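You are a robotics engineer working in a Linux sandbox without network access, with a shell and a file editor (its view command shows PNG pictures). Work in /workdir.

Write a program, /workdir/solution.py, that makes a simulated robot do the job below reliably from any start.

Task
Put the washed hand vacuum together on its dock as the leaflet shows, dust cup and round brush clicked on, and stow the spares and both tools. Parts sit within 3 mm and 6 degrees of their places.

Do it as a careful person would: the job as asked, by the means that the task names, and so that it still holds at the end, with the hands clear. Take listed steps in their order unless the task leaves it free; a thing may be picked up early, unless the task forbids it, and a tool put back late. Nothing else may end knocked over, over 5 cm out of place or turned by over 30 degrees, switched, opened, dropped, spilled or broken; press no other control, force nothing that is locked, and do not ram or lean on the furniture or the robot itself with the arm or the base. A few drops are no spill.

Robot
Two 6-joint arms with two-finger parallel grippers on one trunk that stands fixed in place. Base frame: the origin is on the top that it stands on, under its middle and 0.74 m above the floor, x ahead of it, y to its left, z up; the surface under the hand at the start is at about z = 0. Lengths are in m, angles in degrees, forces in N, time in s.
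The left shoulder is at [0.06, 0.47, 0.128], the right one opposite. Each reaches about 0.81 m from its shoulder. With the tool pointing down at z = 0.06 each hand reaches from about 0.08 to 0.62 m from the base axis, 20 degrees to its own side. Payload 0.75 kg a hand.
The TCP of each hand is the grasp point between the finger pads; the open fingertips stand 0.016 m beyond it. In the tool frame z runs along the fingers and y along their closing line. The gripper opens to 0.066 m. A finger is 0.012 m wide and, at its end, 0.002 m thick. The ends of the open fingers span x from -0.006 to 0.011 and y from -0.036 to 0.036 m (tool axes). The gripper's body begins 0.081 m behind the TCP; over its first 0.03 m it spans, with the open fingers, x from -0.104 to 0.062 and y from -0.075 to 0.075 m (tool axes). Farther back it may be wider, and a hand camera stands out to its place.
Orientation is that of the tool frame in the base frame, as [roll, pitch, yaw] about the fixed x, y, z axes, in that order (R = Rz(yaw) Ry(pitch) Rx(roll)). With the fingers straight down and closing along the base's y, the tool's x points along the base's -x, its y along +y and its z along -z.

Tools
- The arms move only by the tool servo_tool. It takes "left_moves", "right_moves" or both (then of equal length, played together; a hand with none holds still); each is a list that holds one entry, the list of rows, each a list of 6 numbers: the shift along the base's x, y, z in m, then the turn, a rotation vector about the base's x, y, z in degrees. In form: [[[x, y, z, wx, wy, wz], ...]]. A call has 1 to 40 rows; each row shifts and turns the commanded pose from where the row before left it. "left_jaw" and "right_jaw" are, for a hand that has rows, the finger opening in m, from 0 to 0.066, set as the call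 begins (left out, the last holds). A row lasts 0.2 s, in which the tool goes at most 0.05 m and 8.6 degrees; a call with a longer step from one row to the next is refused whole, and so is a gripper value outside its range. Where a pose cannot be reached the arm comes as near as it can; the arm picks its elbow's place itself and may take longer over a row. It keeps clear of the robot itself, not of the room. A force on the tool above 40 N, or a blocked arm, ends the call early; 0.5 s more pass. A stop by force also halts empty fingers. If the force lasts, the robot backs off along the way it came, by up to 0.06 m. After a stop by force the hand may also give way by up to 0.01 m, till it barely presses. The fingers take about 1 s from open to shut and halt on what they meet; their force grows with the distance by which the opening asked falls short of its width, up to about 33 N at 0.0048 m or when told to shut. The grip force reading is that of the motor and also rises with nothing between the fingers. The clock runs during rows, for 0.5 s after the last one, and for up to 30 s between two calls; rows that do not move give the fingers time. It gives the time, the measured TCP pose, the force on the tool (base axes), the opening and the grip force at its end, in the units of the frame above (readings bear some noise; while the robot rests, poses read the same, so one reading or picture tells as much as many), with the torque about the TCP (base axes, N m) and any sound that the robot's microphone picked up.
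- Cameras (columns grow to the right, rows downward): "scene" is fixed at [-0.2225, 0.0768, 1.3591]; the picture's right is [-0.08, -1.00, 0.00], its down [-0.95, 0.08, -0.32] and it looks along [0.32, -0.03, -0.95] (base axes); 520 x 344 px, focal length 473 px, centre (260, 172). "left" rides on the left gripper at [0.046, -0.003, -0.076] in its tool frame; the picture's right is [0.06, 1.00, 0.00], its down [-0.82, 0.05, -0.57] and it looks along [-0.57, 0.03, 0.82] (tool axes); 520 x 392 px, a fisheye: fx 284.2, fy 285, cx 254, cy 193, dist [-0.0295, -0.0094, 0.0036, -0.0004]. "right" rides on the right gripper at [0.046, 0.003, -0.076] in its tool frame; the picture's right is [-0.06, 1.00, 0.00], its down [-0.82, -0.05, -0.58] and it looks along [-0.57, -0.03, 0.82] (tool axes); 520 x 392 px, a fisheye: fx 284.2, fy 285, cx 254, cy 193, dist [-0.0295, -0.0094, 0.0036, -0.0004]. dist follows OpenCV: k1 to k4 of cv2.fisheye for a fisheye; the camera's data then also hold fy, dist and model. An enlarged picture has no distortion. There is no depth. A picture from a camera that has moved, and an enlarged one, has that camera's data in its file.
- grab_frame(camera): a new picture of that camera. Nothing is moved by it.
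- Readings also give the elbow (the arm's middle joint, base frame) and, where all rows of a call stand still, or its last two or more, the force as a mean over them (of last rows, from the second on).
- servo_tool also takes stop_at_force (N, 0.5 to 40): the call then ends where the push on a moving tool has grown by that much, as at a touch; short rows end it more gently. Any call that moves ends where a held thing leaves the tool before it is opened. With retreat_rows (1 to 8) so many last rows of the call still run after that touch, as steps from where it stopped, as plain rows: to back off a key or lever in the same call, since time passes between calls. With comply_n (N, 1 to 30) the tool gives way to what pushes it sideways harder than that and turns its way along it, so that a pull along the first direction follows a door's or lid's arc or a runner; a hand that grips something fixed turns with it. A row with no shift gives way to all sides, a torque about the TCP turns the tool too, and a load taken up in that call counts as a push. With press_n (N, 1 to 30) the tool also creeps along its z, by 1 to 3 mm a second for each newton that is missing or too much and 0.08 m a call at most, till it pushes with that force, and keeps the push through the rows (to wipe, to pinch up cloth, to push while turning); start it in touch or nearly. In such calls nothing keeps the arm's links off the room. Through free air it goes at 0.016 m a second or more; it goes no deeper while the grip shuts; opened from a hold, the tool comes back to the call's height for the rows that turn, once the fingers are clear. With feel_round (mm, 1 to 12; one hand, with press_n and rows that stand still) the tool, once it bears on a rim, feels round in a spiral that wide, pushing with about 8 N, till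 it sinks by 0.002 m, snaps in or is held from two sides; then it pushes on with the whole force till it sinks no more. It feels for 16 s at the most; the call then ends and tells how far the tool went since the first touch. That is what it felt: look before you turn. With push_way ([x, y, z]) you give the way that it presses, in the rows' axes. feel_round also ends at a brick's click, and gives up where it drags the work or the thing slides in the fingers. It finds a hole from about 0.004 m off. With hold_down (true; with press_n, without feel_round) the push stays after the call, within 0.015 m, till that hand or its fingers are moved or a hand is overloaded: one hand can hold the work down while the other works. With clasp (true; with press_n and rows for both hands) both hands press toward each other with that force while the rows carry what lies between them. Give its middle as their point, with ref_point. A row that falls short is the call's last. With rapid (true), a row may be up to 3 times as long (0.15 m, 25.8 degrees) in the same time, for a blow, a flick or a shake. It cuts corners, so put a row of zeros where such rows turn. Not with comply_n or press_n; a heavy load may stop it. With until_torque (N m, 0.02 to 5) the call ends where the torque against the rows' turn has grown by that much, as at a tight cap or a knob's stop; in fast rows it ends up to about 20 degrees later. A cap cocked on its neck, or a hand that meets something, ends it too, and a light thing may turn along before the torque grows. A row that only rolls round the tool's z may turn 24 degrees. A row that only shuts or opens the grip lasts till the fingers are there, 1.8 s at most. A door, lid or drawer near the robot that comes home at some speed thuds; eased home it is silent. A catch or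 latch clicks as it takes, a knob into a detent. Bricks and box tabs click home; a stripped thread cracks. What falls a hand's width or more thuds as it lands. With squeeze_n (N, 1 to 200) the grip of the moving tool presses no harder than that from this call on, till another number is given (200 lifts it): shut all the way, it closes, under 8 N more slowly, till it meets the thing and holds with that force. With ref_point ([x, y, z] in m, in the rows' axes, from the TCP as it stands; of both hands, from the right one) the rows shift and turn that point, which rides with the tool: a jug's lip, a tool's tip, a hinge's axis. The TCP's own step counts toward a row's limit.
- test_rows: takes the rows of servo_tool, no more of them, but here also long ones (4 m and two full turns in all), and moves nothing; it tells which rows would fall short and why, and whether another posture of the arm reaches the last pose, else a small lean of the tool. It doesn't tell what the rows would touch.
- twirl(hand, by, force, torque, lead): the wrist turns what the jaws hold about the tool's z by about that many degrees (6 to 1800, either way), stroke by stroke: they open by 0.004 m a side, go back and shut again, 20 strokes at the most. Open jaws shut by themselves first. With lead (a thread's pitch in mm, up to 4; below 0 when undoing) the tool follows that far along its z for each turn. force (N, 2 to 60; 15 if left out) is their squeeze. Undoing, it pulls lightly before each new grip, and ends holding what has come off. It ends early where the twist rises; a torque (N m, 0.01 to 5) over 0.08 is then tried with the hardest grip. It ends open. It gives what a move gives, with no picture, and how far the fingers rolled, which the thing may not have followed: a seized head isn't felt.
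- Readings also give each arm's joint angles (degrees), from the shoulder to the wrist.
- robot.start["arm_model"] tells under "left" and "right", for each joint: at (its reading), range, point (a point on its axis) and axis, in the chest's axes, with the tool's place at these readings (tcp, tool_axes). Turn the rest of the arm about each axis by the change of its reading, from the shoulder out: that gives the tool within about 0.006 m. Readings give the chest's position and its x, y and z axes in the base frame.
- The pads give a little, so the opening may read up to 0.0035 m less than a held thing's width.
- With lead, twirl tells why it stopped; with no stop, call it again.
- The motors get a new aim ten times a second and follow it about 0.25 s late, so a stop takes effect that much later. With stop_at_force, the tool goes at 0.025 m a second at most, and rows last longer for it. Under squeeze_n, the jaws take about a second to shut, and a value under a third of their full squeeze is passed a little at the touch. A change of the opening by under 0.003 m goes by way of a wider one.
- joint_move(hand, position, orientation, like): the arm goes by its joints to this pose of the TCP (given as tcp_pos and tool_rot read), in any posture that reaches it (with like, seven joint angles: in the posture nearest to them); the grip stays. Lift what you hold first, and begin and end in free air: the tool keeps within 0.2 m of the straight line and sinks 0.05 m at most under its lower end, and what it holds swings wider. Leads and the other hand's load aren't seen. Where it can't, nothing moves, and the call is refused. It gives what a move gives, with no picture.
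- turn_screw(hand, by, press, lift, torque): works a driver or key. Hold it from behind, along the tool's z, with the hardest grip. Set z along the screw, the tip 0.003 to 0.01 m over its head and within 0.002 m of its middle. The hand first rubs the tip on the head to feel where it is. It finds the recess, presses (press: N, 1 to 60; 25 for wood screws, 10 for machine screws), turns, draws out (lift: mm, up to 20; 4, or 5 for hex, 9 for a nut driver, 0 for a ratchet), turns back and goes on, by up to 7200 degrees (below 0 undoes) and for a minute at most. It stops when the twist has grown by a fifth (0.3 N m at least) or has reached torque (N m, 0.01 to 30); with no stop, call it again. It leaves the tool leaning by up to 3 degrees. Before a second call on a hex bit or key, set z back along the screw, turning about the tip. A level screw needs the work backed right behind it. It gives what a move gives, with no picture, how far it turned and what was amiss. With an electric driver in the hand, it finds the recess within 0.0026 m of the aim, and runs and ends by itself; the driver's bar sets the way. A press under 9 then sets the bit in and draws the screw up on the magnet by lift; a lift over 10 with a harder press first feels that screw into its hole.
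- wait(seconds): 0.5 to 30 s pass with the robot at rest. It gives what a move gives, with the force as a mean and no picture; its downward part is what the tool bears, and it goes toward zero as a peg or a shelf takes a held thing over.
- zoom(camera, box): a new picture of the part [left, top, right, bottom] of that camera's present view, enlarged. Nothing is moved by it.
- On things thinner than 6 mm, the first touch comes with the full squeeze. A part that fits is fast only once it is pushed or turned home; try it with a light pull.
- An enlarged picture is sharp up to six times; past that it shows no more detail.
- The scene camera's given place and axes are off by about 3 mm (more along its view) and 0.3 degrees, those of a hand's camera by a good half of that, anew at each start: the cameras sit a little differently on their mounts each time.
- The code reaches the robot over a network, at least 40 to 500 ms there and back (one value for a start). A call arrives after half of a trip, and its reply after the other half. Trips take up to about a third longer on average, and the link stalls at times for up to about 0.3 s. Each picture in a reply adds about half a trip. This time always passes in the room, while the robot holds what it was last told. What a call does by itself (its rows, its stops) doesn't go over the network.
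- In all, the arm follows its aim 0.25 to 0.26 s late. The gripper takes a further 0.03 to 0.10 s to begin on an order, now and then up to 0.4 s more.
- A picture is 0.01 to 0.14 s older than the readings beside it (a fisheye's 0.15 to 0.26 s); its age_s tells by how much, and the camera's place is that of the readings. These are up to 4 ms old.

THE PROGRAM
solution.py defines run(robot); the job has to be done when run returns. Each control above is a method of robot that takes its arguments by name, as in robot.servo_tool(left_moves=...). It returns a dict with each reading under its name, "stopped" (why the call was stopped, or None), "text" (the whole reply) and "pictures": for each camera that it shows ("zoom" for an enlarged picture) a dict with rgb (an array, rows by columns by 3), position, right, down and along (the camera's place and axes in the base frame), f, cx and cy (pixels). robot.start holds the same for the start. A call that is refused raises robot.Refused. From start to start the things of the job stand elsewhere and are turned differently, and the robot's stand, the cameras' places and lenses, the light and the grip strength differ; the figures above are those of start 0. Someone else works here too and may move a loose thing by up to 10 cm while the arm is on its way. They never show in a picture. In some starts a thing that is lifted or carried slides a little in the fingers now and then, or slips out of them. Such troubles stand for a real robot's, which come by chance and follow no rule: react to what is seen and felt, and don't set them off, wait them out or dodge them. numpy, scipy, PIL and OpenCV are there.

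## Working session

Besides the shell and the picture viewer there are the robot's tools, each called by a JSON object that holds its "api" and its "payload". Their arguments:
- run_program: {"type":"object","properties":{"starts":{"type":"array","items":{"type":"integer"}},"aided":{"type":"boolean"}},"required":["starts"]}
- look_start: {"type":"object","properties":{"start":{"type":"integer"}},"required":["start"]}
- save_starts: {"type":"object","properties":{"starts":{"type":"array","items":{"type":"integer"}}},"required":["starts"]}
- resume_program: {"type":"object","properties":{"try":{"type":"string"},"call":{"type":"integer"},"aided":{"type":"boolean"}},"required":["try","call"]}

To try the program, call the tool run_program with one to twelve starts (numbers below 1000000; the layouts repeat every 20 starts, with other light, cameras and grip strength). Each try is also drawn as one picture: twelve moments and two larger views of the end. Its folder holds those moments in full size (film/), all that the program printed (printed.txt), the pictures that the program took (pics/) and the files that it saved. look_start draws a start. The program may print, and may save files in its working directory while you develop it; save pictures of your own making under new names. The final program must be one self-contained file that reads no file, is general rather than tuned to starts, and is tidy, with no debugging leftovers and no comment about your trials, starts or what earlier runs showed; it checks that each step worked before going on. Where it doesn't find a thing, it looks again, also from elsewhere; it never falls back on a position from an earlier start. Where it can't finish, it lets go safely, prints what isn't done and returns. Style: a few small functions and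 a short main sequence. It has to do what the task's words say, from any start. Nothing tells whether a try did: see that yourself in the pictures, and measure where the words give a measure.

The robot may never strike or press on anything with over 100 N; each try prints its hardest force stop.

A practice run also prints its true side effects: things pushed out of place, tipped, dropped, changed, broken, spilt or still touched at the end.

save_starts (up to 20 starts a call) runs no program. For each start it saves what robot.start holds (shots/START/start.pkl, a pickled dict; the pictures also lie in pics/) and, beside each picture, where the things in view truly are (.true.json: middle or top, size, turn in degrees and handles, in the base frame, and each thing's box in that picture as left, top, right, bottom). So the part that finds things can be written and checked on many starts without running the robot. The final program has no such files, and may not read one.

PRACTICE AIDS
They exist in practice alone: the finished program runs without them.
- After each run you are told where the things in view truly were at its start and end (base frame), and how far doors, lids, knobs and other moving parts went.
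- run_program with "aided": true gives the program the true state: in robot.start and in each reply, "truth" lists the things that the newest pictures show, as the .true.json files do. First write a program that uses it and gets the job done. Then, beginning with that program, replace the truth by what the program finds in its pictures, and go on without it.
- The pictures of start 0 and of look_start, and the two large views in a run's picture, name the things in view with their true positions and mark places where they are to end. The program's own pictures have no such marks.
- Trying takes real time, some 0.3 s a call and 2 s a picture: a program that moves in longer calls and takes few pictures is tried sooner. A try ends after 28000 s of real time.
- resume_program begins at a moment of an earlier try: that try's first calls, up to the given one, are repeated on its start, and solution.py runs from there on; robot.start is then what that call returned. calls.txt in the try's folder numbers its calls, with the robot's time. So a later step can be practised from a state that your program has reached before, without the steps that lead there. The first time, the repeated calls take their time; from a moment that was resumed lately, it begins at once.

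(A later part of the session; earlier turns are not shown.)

View /tmp/m.png

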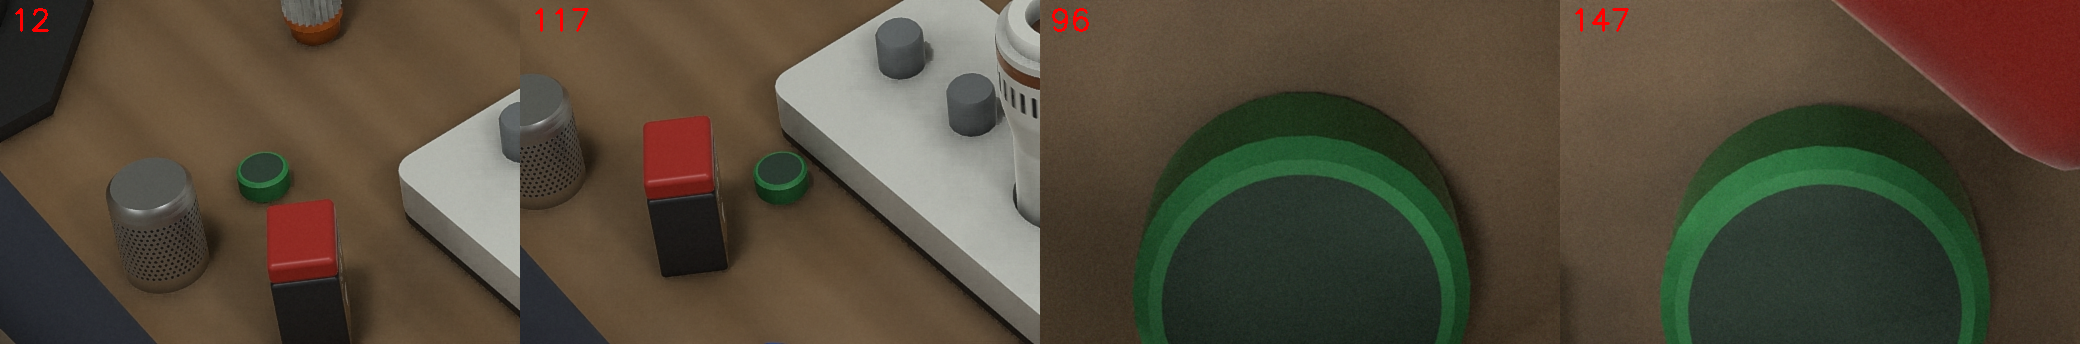

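```bash
cd /workdir/dev; ls; wc -l src/*.py; cat src/a_geom.py src/b_shapes.py
```

```text
an_cmd.py
an_err.py
an_err2.py
an_err3.py
an_model.py
build.py
calib.py
dbg_find.py
ed.py
kin0.py
lg
lib.py
mont.py
mos.py
show.py
showbest.py
smoke.py
src
stats.py
t_find.py
t_plan.py
tests
util.py
z_dev.py
   66 src/a_geom.py
  176 src/b_shapes.py
  183 src/c_view.py
  295 src/d_arm.py
  341 src/e_plan.py
  286 src/f_survey.py
  245 src/g_skill.py
  123 src/h_main.py
 1715 total
from collections import namedtuple
from contextlib import suppress
from itertools import product

import cv2
import numpy as np
from scipy.spatial.distance import cdist
from scipy.spatial.transform import Rotation

MM = 0.001
DEG = np.pi / 180
UP = np.array([0.0, 0.0, 1.0])


# ---------------------------------------------------------------- poses

def pose(shift=(0, 0, 0), turn=(0, 0, 0)):
    """A 4x4 pose from a position and a rotation vector."""
    T = np.eye(4)
    T[:3, :3] = cv2.Rodrigues(np.asarray(turn, float))[0]
    T[:3, 3] = shift
    return T


def turned(degrees):
    return pose(turn=UP * degrees * DEG)


def inv(T):
    return np.linalg.inv(T)


def carry(T, points):
    return points @ T[:3, :3].T + T[:3, 3]


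def turn_of(T):
    return Rotation.from_matrix(T[:3, :3]).as_rotvec()


def moved(T, step):
    """T shifted by step[:3] and turned about its own origin by step[3:], in base axes."""
    out = pose(turn=step[3:]) @ T if len(step) > 3 else T.copy()
    out[:3, 3] = T[:3, 3] + step[:3]
    return out


def step_between(A, B):
    return np.r_[B[:3, 3] - A[:3, 3], turn_of(B @ inv(A))]


def norm(v):
    return np.sqrt(np.einsum('...i,...i', v, v))


def unit(v):
    return v / (norm(v)[..., None] + 1e-12)


def yaw_of(T):
    return np.arctan2(T[1, 0], T[0, 0])


def lean_of(T):
    return np.arccos(np.clip(T[2, 2], -1, 1))


# ---------------------------------------------------------------- shapes

# Log brightness, warmth and greenness of each surface, and how much they vary.
COLOURS = {
    'wood': [(0.03, 0.5, 0.02), (0.28, 0.085, 0.04)],
    'white': [(0.5, 0.17, 0.01), (0.35, 0.1, 0.04)],
    'grey': [(-0.05, 0.13, 0), (0.3, 0.08, 0.04)],
    'black': [(-0.85, 0.17, 0), (0.28, 0.17, 0.05)],
    'steel': [(0.2, 0.22, 0.01), (0.45, 0.13, 0.04)],
    'smoke': [(-0.16, 0.23, 0.02), (0.2, 0.09, 0.04)],
    'copper': [(-0.2, 0.7, -0.02), (0.35, 0.22, 0.05)],
    'orange': [(0, 1.25, 0.03), (0.3, 0.2, 0.06)],
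    'red': [(-0.1, 1, -0.36), (0.3, 0.2, 0.09)],
    'blue': [(-0.25, -0.43, -0.07), (0.35, 0.15, 0.05)],
    'green': [(-0.25, -0.03, 0.5), (0.35, 0.15, 0.1)],
    'felt': [(-0.3, 0, 0.21), (0.25, 0.12, 0.055)],
    'print': [(0.35, 0.14, 0.01), (0.6, 0.1, 0.04)],
    'drab': [(-0.3, 0.1, 0), (1.2, 0.25, 0.06)],
}


def outline(z, half_x, half_y, corner):
    """48 points round a rounded rectangle; a circle if all three sizes are equal."""
    angle = (np.arange(48) + 0.5) * np.pi / 24
    way = np.c_[np.cos(angle), np.sin(angle)]
    return np.c_[np.sign(way) * [half_x - corner, half_y - corner] + corner * way, np.full(48, z)]


def section(row):
    """(z, radius) or (z, half x, half y, corner radius) in mm, as four numbers in m."""
    sizes = [v for v in row if not isinstance(v, str)]
    return np.array(sizes if len(sizes) == 4 else sizes + sizes[1:] * 2, float) * MM


def edge_samples(start, end, side_a, side_b, sharp, spacing):
    """Rows of (point, direction, the normals to both sides, sharpness) along line pieces."""
    run = np.r_[0, np.cumsum(norm(end - start))]
    spots = np.interp(np.arange(spacing / 2, run[-1] - 1e-9, spacing), run, np.arange(len(run)))
    piece, along = spots.astype(int), (end - start)[spots.astype(int)]
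    return np.c_[start[piece] + (spots - piece)[:, None] * along, unit(along), side_a[piece], side_b[piece],
                 np.full(len(piece), sharp)]


def side_gap(x, y, half_x, half_y, corner):
    dx, dy = abs(x) - half_x + corner, abs(y) - half_y + corner
    return np.hypot(dx.clip(0), dy.clip(0)) + np.maximum(dx, dy).clip(None, 0) - corner


class Solid:
    """A stack of sections. A section that names a colour shows as an edge, with that colour
    above it. Marks are patches on the two end faces; a bore runs from its section to the top."""

    def __init__(self, rows, marks=(), bore=None, spacing=2.03):
        self.rows = np.array([section(row) for row in rows])
        self.inward, self.bore = None, bore and section(bore)
        self.edges = self.find_edges(rows, marks, spacing * MM)
        self.skin = self.find_skin(rows, marks, 1.3 * spacing * MM)

    def at(self, shift, turn=(0, 0, 0)):
        """Shift and turn the solid within its shape, in mm and degrees."""
        T = pose(np.array(shift) * MM, np.array(turn) * DEG)
        self.inward, turning = inv(T), T[:3, :3].T
        self.edges[:, :3], self.skin[:, :3] = carry(T, self.edges[:, :3]), carry(T, self.skin[:, :3])
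        self.edges[:, 3:12] = self.edges[:, 3:12] @ np.kron(np.eye(3), turning)
        self.skin[:, 5:] = self.skin[:, 5:] @ turning
        return self

    def find_edges(self, rows, marks, spacing):
        rings = np.array([outline(*row) for row in self.rows])
        after = np.roll(rings, -1, axis=1)
        top = np.tile(UP, (48, 1))
        walls = unit(np.cross(after[:-1] - rings[1:], after[1:] - rings[:-1]))
        faces = [-top, *walls, top]
        edges = [edge_samples(rings[i], after[i], faces[i], faces[i + 1], isinstance(row[-1], str), spacing)
                 for i, row in enumerate(rows)]
        edges += [edge_samples(rings[i], rings[i + 1], wall, np.roll(wall, 1, axis=0), 0, spacing)
                  for i, wall in enumerate(walls)]
        for x, row in marks:
            ring, face = outline(*section(row)) + [x * MM, 0, 0], top if row[0] else -top
            edges.append(edge_samples(ring, np.roll(ring, -1, axis=0), face, face, 1, spacing))
        return np.vstack(edges)

    def find_skin(self, rows, marks, spacing):
        """Rows of (point, radius, colour number, normal) of spots that cover the surface."""
        half = np.array([*self.rows[:, 1:3].max(axis=0), self.rows[-1, 0] / 2])
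        grid = np.stack(np.meshgrid(*[-np.arange(-h, h + spacing, spacing) for h in half]), axis=-1).reshape(-1, 3)
        grid += UP * half
        near = grid[abs(self.gap(grid)) < spacing / 2]
        normals = unit(np.array([self.gap(near + d) - self.gap(near - d) for d in np.eye(3) * spacing / 2]).T)
        points = near - normals * self.gap(near)[:, None]
        colour = np.zeros(len(points))
        for row in rows:
            if row[-1] in COLOURS:
                colour[points[:, 2] > (row[0] - 0.1) * MM] = list(COLOURS).index(row[-1])
        for x, row in marks:
            inside = side_gap(points[:, 0] - x * MM, points[:, 1], *section(row)[1:]) < 0
            colour[inside & (abs(points[:, 2] - row[0] * MM) < MM)] = list(COLOURS).index(row[-1])
        return np.c_[points, np.full(len(points), spacing), colour, normals]

    def gap(self, points):
        """About how far points lie outside the solid (below 0: inside)."""
        x, y, z = np.moveaxis(points if self.inward is None else carry(self.inward, points), -1, 0)
        side = side_gap(x, y, *(np.interp(z, self.rows[:, 0], self.rows[:, i]) for i in (1, 2, 3)))
        above = np.maximum(z - self.rows[-1, 0], self.rows[0, 0] - z)
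        gap = np.hypot(side.clip(0), above.clip(0)) + np.maximum(side, above).clip(None, 0)
        if self.bore is None:
            return gap
        return np.maximum(gap, np.minimum(z - self.bore[0], -side_gap(x, y, *self.bore[1:])))


class Shape:
    def __init__(self, *solids, clear=False):
        self.solids, self.clear = solids, clear
        self.edges = np.vstack([solid.edges for solid in solids])
        self.skin = np.random.default_rng(0).permutation(np.vstack([solid.skin for solid in solids]))
        self.height = self.edges[:, 2].max()
        self.middle = UP * self.height / 2
        self.radius = norm(self.edges[:, :2]).max()
        self.reach = np.hypot(self.radius, self.height / 2)
        self.round = bool(np.all(solids[0].rows[:, 1] == solids[0].rows[:, 2]))

    def gap(self, points):
        return np.min([solid.gap(points) for solid in self.solids], axis=0)

    def hides(self, points, eye, margin):
        """Which points the shape hides from an eye (all in its own frame)."""
        ray = unit(eye - points)
        to_middle = self.middle - points
        nearest = np.sum(to_middle * ray, axis=1)
        ball = self.reach + abs(margin)
        half = np.sqrt((ball ** 2 - norm(to_middle) ** 2 + nearest ** 2).clip(0))
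        first, last = (nearest - half).clip(MM), np.minimum(nearest + half, norm(eye - points))
        hidden = last > first
        if hidden.any():
            depth = np.linspace(first[hidden], last[hidden], 32)[..., None]
            hidden[hidden] = self.gap(points[hidden] + depth * ray[hidden]).min(axis=0) < margin
        return hidden

    def seen_edges(self, eye):
        """Points and directions of the lines that the shape shows to an eye in its own frame."""
        E = self.edges
        ray = eye - E[:, :3]
        front_a, front_b = np.sum(ray * E[:, 6:9], axis=1) > 0, np.sum(ray * E[:, 9:12], axis=1) > 0
        E = E[(front_a != front_b) | (E[:, 12] > 0) & (front_a | self.clear)]
        if not self.clear:
            E = E[~self.hides(E[:, :3], eye, -0.15 * MM)]
        return E[:, :3], E[:, 3:6]


PEG = [(32, 11, 'grey'), (50, 11), (52, 10, 'grey')]
SOCKET = (0, (0, 12, 'black'))
SHAPES = {
    'dock': Shape(Solid([(0, 147.5, 52.5, 10.5, 'black'), (8.5, 147.5, 52.5, 10.5),
                         (8.51, 150, 55, 12.3, 'white'), (32, 150, 55, 12.3, 'white')],
                        [(-122, (32, 15.8, 'black')), (-66, (32, 20.8, 15.8, 0.1, 'black')),
                         (0, (32, 23.3, 'black'))], spacing=4),
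                  Solid(PEG).at([64, 0, 0]), Solid(PEG).at([116, 0, 0])),
    'motor': Shape(Solid([(0, 19.7, 'white'), (4, 22.5), (66, 22.5), (88.5, 27), (114, 27, 'copper'),
                          (121, 27, 'white'), (125, 27), (125.01, 22.5), (131, 22.5), (133, 21.1)],
                         [(0, (133, 14.1, 'white'))], bore=(109, 13.5))),
    'disc': Shape(Solid([(0, 11, 'green'), (1.2, 12.4), (10.9, 12.4), (12.1, 11.2)], [(0, (12.3, 10.15, 'felt'))])),
    'filter': Shape(Solid([(0, 11.2, 'orange'), (2, 12.7), (12, 12.7), (12.01, 14.9), (16, 14.9, 'white'),
                           (50, 14.9, 'orange'), (53, 14.9), (55, 13)])),
    'guard': Shape(Solid([(0, 19.6, 'steel'), (48.8, 19.6), (52, 17, 'steel')], [(0, (0, 17, 'steel'))])),
    'cup': Shape(Solid([(0, 27.6, 'smoke'), (6.2, 27.6, 'smoke'), (6.21, 27), (68, 27), (77, 23.5), (85, 11.2),
                        (103, 11.2), (105, 10)]), clear=True),
    'brush': Shape(Solid([(0, 15.5, 'black'), (22.2, 15.5, 'copper'), (26.4, 15.5, 'black'), (34, 20.5),
                          (41.5, 20.3), (56, 22)])),
    'battery': Shape(Solid([(0, 18.4, 13.4, 0.5, 'black'), (1.5, 20, 15, 2), (52, 20, 15, 2, 'red'),
                            (60.5, 20, 15, 2.5), (62, 18.5, 13.5, 1)])),
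    'crevice': Shape(Solid([(0, 15.4, 'grey'), (26, 15.4), (46, 13.6, 7, 4.5), (115, 12, 5, 3, 'grey')],
                           [SOCKET, (0, (115.1, 10, 3, 0.1, 'black'))])),
    'upholstery': Shape(Solid([(0, 15.4, 'blue'), (26, 15.4), (50, 10, 28, 6.5), (60, 8, 28, 1.5, 'blue')],
                              [SOCKET, (0, (60.1, 7.9, 26, 0.1, 'black'))])),
}
```

```bash
cd /workdir/dev; cat src/c_view.py
```

```text
# ---------------------------------------------------------------- pictures

class View:
    """A picture with its camera; frame is the camera's pose (x right, y down, z ahead)."""

    def __init__(self, picture):
        self.rgb = picture['rgb'].astype(np.float32)
        self.frame = np.eye(4)
        self.frame[:3, :3] = Rotation.from_matrix(
            np.array([picture[axis] for axis in ('right', 'down', 'along')]).T).as_matrix()
        self.frame[:3, 3] = picture['position']
        self.focal = np.array([picture['f'], picture.get('fy', picture['f'])])
        self.centre = np.array([picture['cx'], picture['cy']]) - 0.5
        self.fisheye = picture['dist'] if picture.get('model') == 'fisheye' else None
        self.free = np.zeros(self.rgb.shape[:2], np.float32)
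        self.free[3:-3, 3:-3] = 1
        if self.fisheye is not None:
            rows, columns = np.indices(self.free.shape)
            self.free *= np.hypot(columns - self.centre[0], rows - self.centre[1]) < 0.96 * self.focal[0]
        self.blockers, self.balls = [], np.zeros((0, 4))
        self.tone = cv2.GaussianBlur(self.rgb + 25, (0, 0), 0.8)

    def project(self, points):
        x, y, z = np.moveaxis(carry(inv(self.frame), points), -1, 0)
        if self.fisheye is None:
            scale = 1 / z.clip(1e-3)
        else:
            off = np.hypot(x, y) + 1e-9
            angle = np.arctan2(off, z)
            scale = angle * np.polyval([*self.fisheye[::-1], 1], angle.clip(0, 1.6) ** 2) / off
        return np.stack([x * scale, y * scale], axis=-1) * self.focal + self.centre

    def lines(self, points, directions):
        """Pixels of edge points, and the way across the edge at each."""
        pixels = self.project(points)
        along = unit(self.project(points + 1e-4 * directions) - pixels)
        return pixels, along[..., ::-1] * [1, -1]

    def box(self, points):
        """The part of the picture to enlarge so that it shows the points."""
        pixels, size = self.project(points), np.array(self.free.shape[::-1])
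        form = size if self.fisheye is None else size[[1, 1]]
        half = form * np.clip((np.ptp(pixels, axis=0) / form).max(), 1 / 6, 1) / 2
        middle = np.clip((pixels.min(axis=0) + pixels.max(axis=0)) / 2, half, size - half)
        return np.round(np.r_[middle - half, middle + half]).astype(int).tolist()


def snap(robot, camera, box=None):
    if box is None:
        return View(robot.grab_frame(camera=camera)['pictures'][camera])
    return View(robot.zoom(camera=camera, box=box)['pictures']['zoom'])


def around(T, radius, low, high):
    """Points on two rings about a pose's z axis."""
    return carry(T, np.vstack([outline(z, radius, radius, radius)[::4] for z in (low, high)]))


def sample(image, pixels):
    flat = pixels.reshape(-1, 2).astype(np.float32)
    grid = np.resize(flat, (len(flat) // 1000 + 1, 1000, 2))
    values = cv2.remap(image, grid, None, cv2.INTER_LINEAR, borderMode=cv2.BORDER_REPLICATE)
    return values.reshape(-1, *image.shape[2:])[:len(flat)].reshape(pixels.shape[:-1] + image.shape[2:])


def in_sight(eye, points, solids, balls):
    """Which points are hidden neither by solids (shape, pose) nor by balls."""
    ray, to_ball = points - eye, balls[:, :3] - eye
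    along = np.clip(unit(ray) @ to_ball.T, 0, norm(ray)[:, None])
    seen = np.all(norm(to_ball - along[..., None] * unit(ray)[:, None]) > balls[:, 3], axis=1)
    for shape, T in solids:
        if not shape.clear:
            seen[seen] = ~shape.hides(carry(inv(T), points[seen]), carry(inv(T), eye), 0.8 * MM)
    return seen


def edges_in_view(view, things, T, others=()):
    """The visible edge points and directions of things (shape, pose) that ride on pose T."""
    eye = view.frame[:3, 3]
    placed = [(shape, T @ place) for shape, place in things]
    others = [*others, *[(shape, view.frame @ place) for shape, place in view.blockers]]
    found = []
    for i, (shape, place) in enumerate(placed):
        points, directions = shape.seen_edges(carry(inv(place), eye))
        points, directions = carry(place, points), directions @ place[:3, :3].T
        found.append(np.c_[points, directions][in_sight(eye, points, placed[:i] + placed[i + 1:] + others, view.balls)])
    found = np.vstack(found)
    return found[:, :3], found[:, 3:]


def edge_peaks(view, pixels, across, reach):
    """For each edge point, how clear an edge lies at each half pixel across it, and just where."""
    steps = np.arange(-reach - 1.5, reach + 1.75, 0.5)
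    spots = pixels[:, None] + steps[:, None] * across[:, None]
    along = (across[:, ::-1] * [1, -1])[:, None]
    tone = sum(sample(view.tone, spots + k * along) for k in (-1.5, 0, 1.5)) / 3
    change = tone[:, 4:] - tone[:, :-4]
    grey = change.mean(axis=-1)
    slope = np.hypot(grey, 2 * norm(change - grey[..., None]))
    before, here, after = slope[:, :-2], slope[:, 1:-1], slope[:, 2:]
    peak = (here > before) & (here >= after) & (sample(view.free, spots[:, 3:-3]) > 0.99)
    offsets = steps[3:-3] + 0.25 * peak * (after - before) / (2 * here - before - after + 1e-9)
    contrast = here / tone[:, 3:-3].mean(axis=-1)
    return peak * contrast ** 2 / (contrast ** 2 + 0.06 ** 2) * (1 + contrast.clip(0, 0.5)) / 1.5, offsets


def pixel_rates(view, points, across, origin):
    """How far edge points go across themselves for each of the six small motions of their body."""
    base = view.project(points)
    slope = np.stack([np.sum((view.project(points + 1e-5 * axis) - base) * across, axis=1) / 1e-5
                      for axis in np.eye(3)], axis=1)
    return np.c_[slope, np.cross(points - origin, slope)]


class Fit:
    def __init__(self, T, score, spread, count):
        self.T, self.score, self.spread, self.count = T, score, spread, count


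def fit_edges(view, things, T, guess, doubt, others, widths):
    """Draw pose T onto the picture's edges. doubt is the covariance of the guess."""
    stiffness = np.linalg.inv(doubt)
    for width in widths:
        points, directions = edges_in_view(view, things, T, others)
        pixels, across = view.lines(points, directions)
        inside = sample(view.free, pixels) > 0.99
        if inside.sum() < 15:
            return Fit(guess, 0, doubt, 0)
        points, pixels, across = points[inside], pixels[inside], across[inside]
        clear, offsets = edge_peaks(view, pixels, across, np.ceil(2.5 * width + 1))
        rates = pixel_rates(view, points, across, T[:3, 3])
        to_guess, step, each = step_between(T, guess), np.zeros(6), np.arange(len(points))
        for _ in range(5):
            pull = clear * np.exp(-0.5 * ((offsets - (rates @ step)[:, None]) / width) ** 2)
            best = pull.argmax(axis=1)
            weighted = rates.T * pull[each, best] / (1.5 * width) ** 2
            spread = np.linalg.inv(weighted @ rates + stiffness)
            step = spread @ (weighted @ offsets[each, best] + stiffness @ to_guess)
        T = moved(T, step)
    return Fit(T, pull[each, best].mean(), spread, len(points))


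def likely_starts(view, things, guess, doubt, others, count):
    """Poses near the guess at which the outline lies on edges, by shifting it over the picture."""
    points, directions = edges_in_view(view, things, guess, others)
    pixels, across = view.lines(points, directions)
    inside = np.flatnonzero(sample(view.free, pixels) > 0.99)
    if len(inside) < 15:
        return [guess]
    inside = inside[::len(inside) // 150 + 1]
    points, pixels, across = points[inside], pixels[inside], across[inside]
    flow = np.array([pixel_rates(view, points, axis, guess[:3, 3]).mean(axis=0) for axis in np.eye(2)])
    scatter = flow @ doubt @ flow.T
    to_step = doubt @ flow.T @ np.linalg.inv(scatter)
    reach = int(np.clip(3 * np.sqrt(scatter.diagonal().max()), 4, 70))
    side = np.arange(-reach, reach + 1, 2)
    shifts = np.stack(np.meshgrid(side, side), axis=-1)
    clear, _ = edge_peaks(view, pixels, across, 2 * reach)
    clear = cv2.GaussianBlur(cv2.dilate(clear, np.ones((1, 7))), (9, 1), 2)
    rates = pixel_rates(view, points, across, guess[:3, 3]) @ to_step
    column = np.round(2 * shifts @ rates.T).astype(int) + clear.shape[1] // 2
    score = clear[np.arange(len(points)), column.clip(0, clear.shape[1] - 1)].mean(axis=-1)
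    score -= 0.005 * np.sum(shifts @ np.linalg.inv(scatter) * shifts, axis=-1)
    peaks = score == cv2.dilate(score, np.ones((3, 3)))
    order = np.argsort(-score[peaks])[:count]
    return [moved(guess, to_step @ shift) for shift in shifts[peaks][order]]


def locate(view, things, guess, doubt, others=(), tries=4, widths=(4, 2, 1.2, 0.8)):
    """The best fit of things near a guess."""
    def merit(fit):
        off = step_between(guess, fit.T)
        return fit.score - 0.004 * off @ np.linalg.solve(doubt, off)

    starts = likely_starts(view, things, guess, doubt, others, tries)
    return max((fit_edges(view, things, T, guess, doubt, others, widths) for T in starts), key=merit)


def doubt_of(side, height, lean, yaw):
    """A covariance from standard deviations in mm and degrees."""
    return np.diag(np.array([side * MM, side * MM, height * MM, lean * DEG, lean * DEG, yaw * DEG]) ** 2)
```

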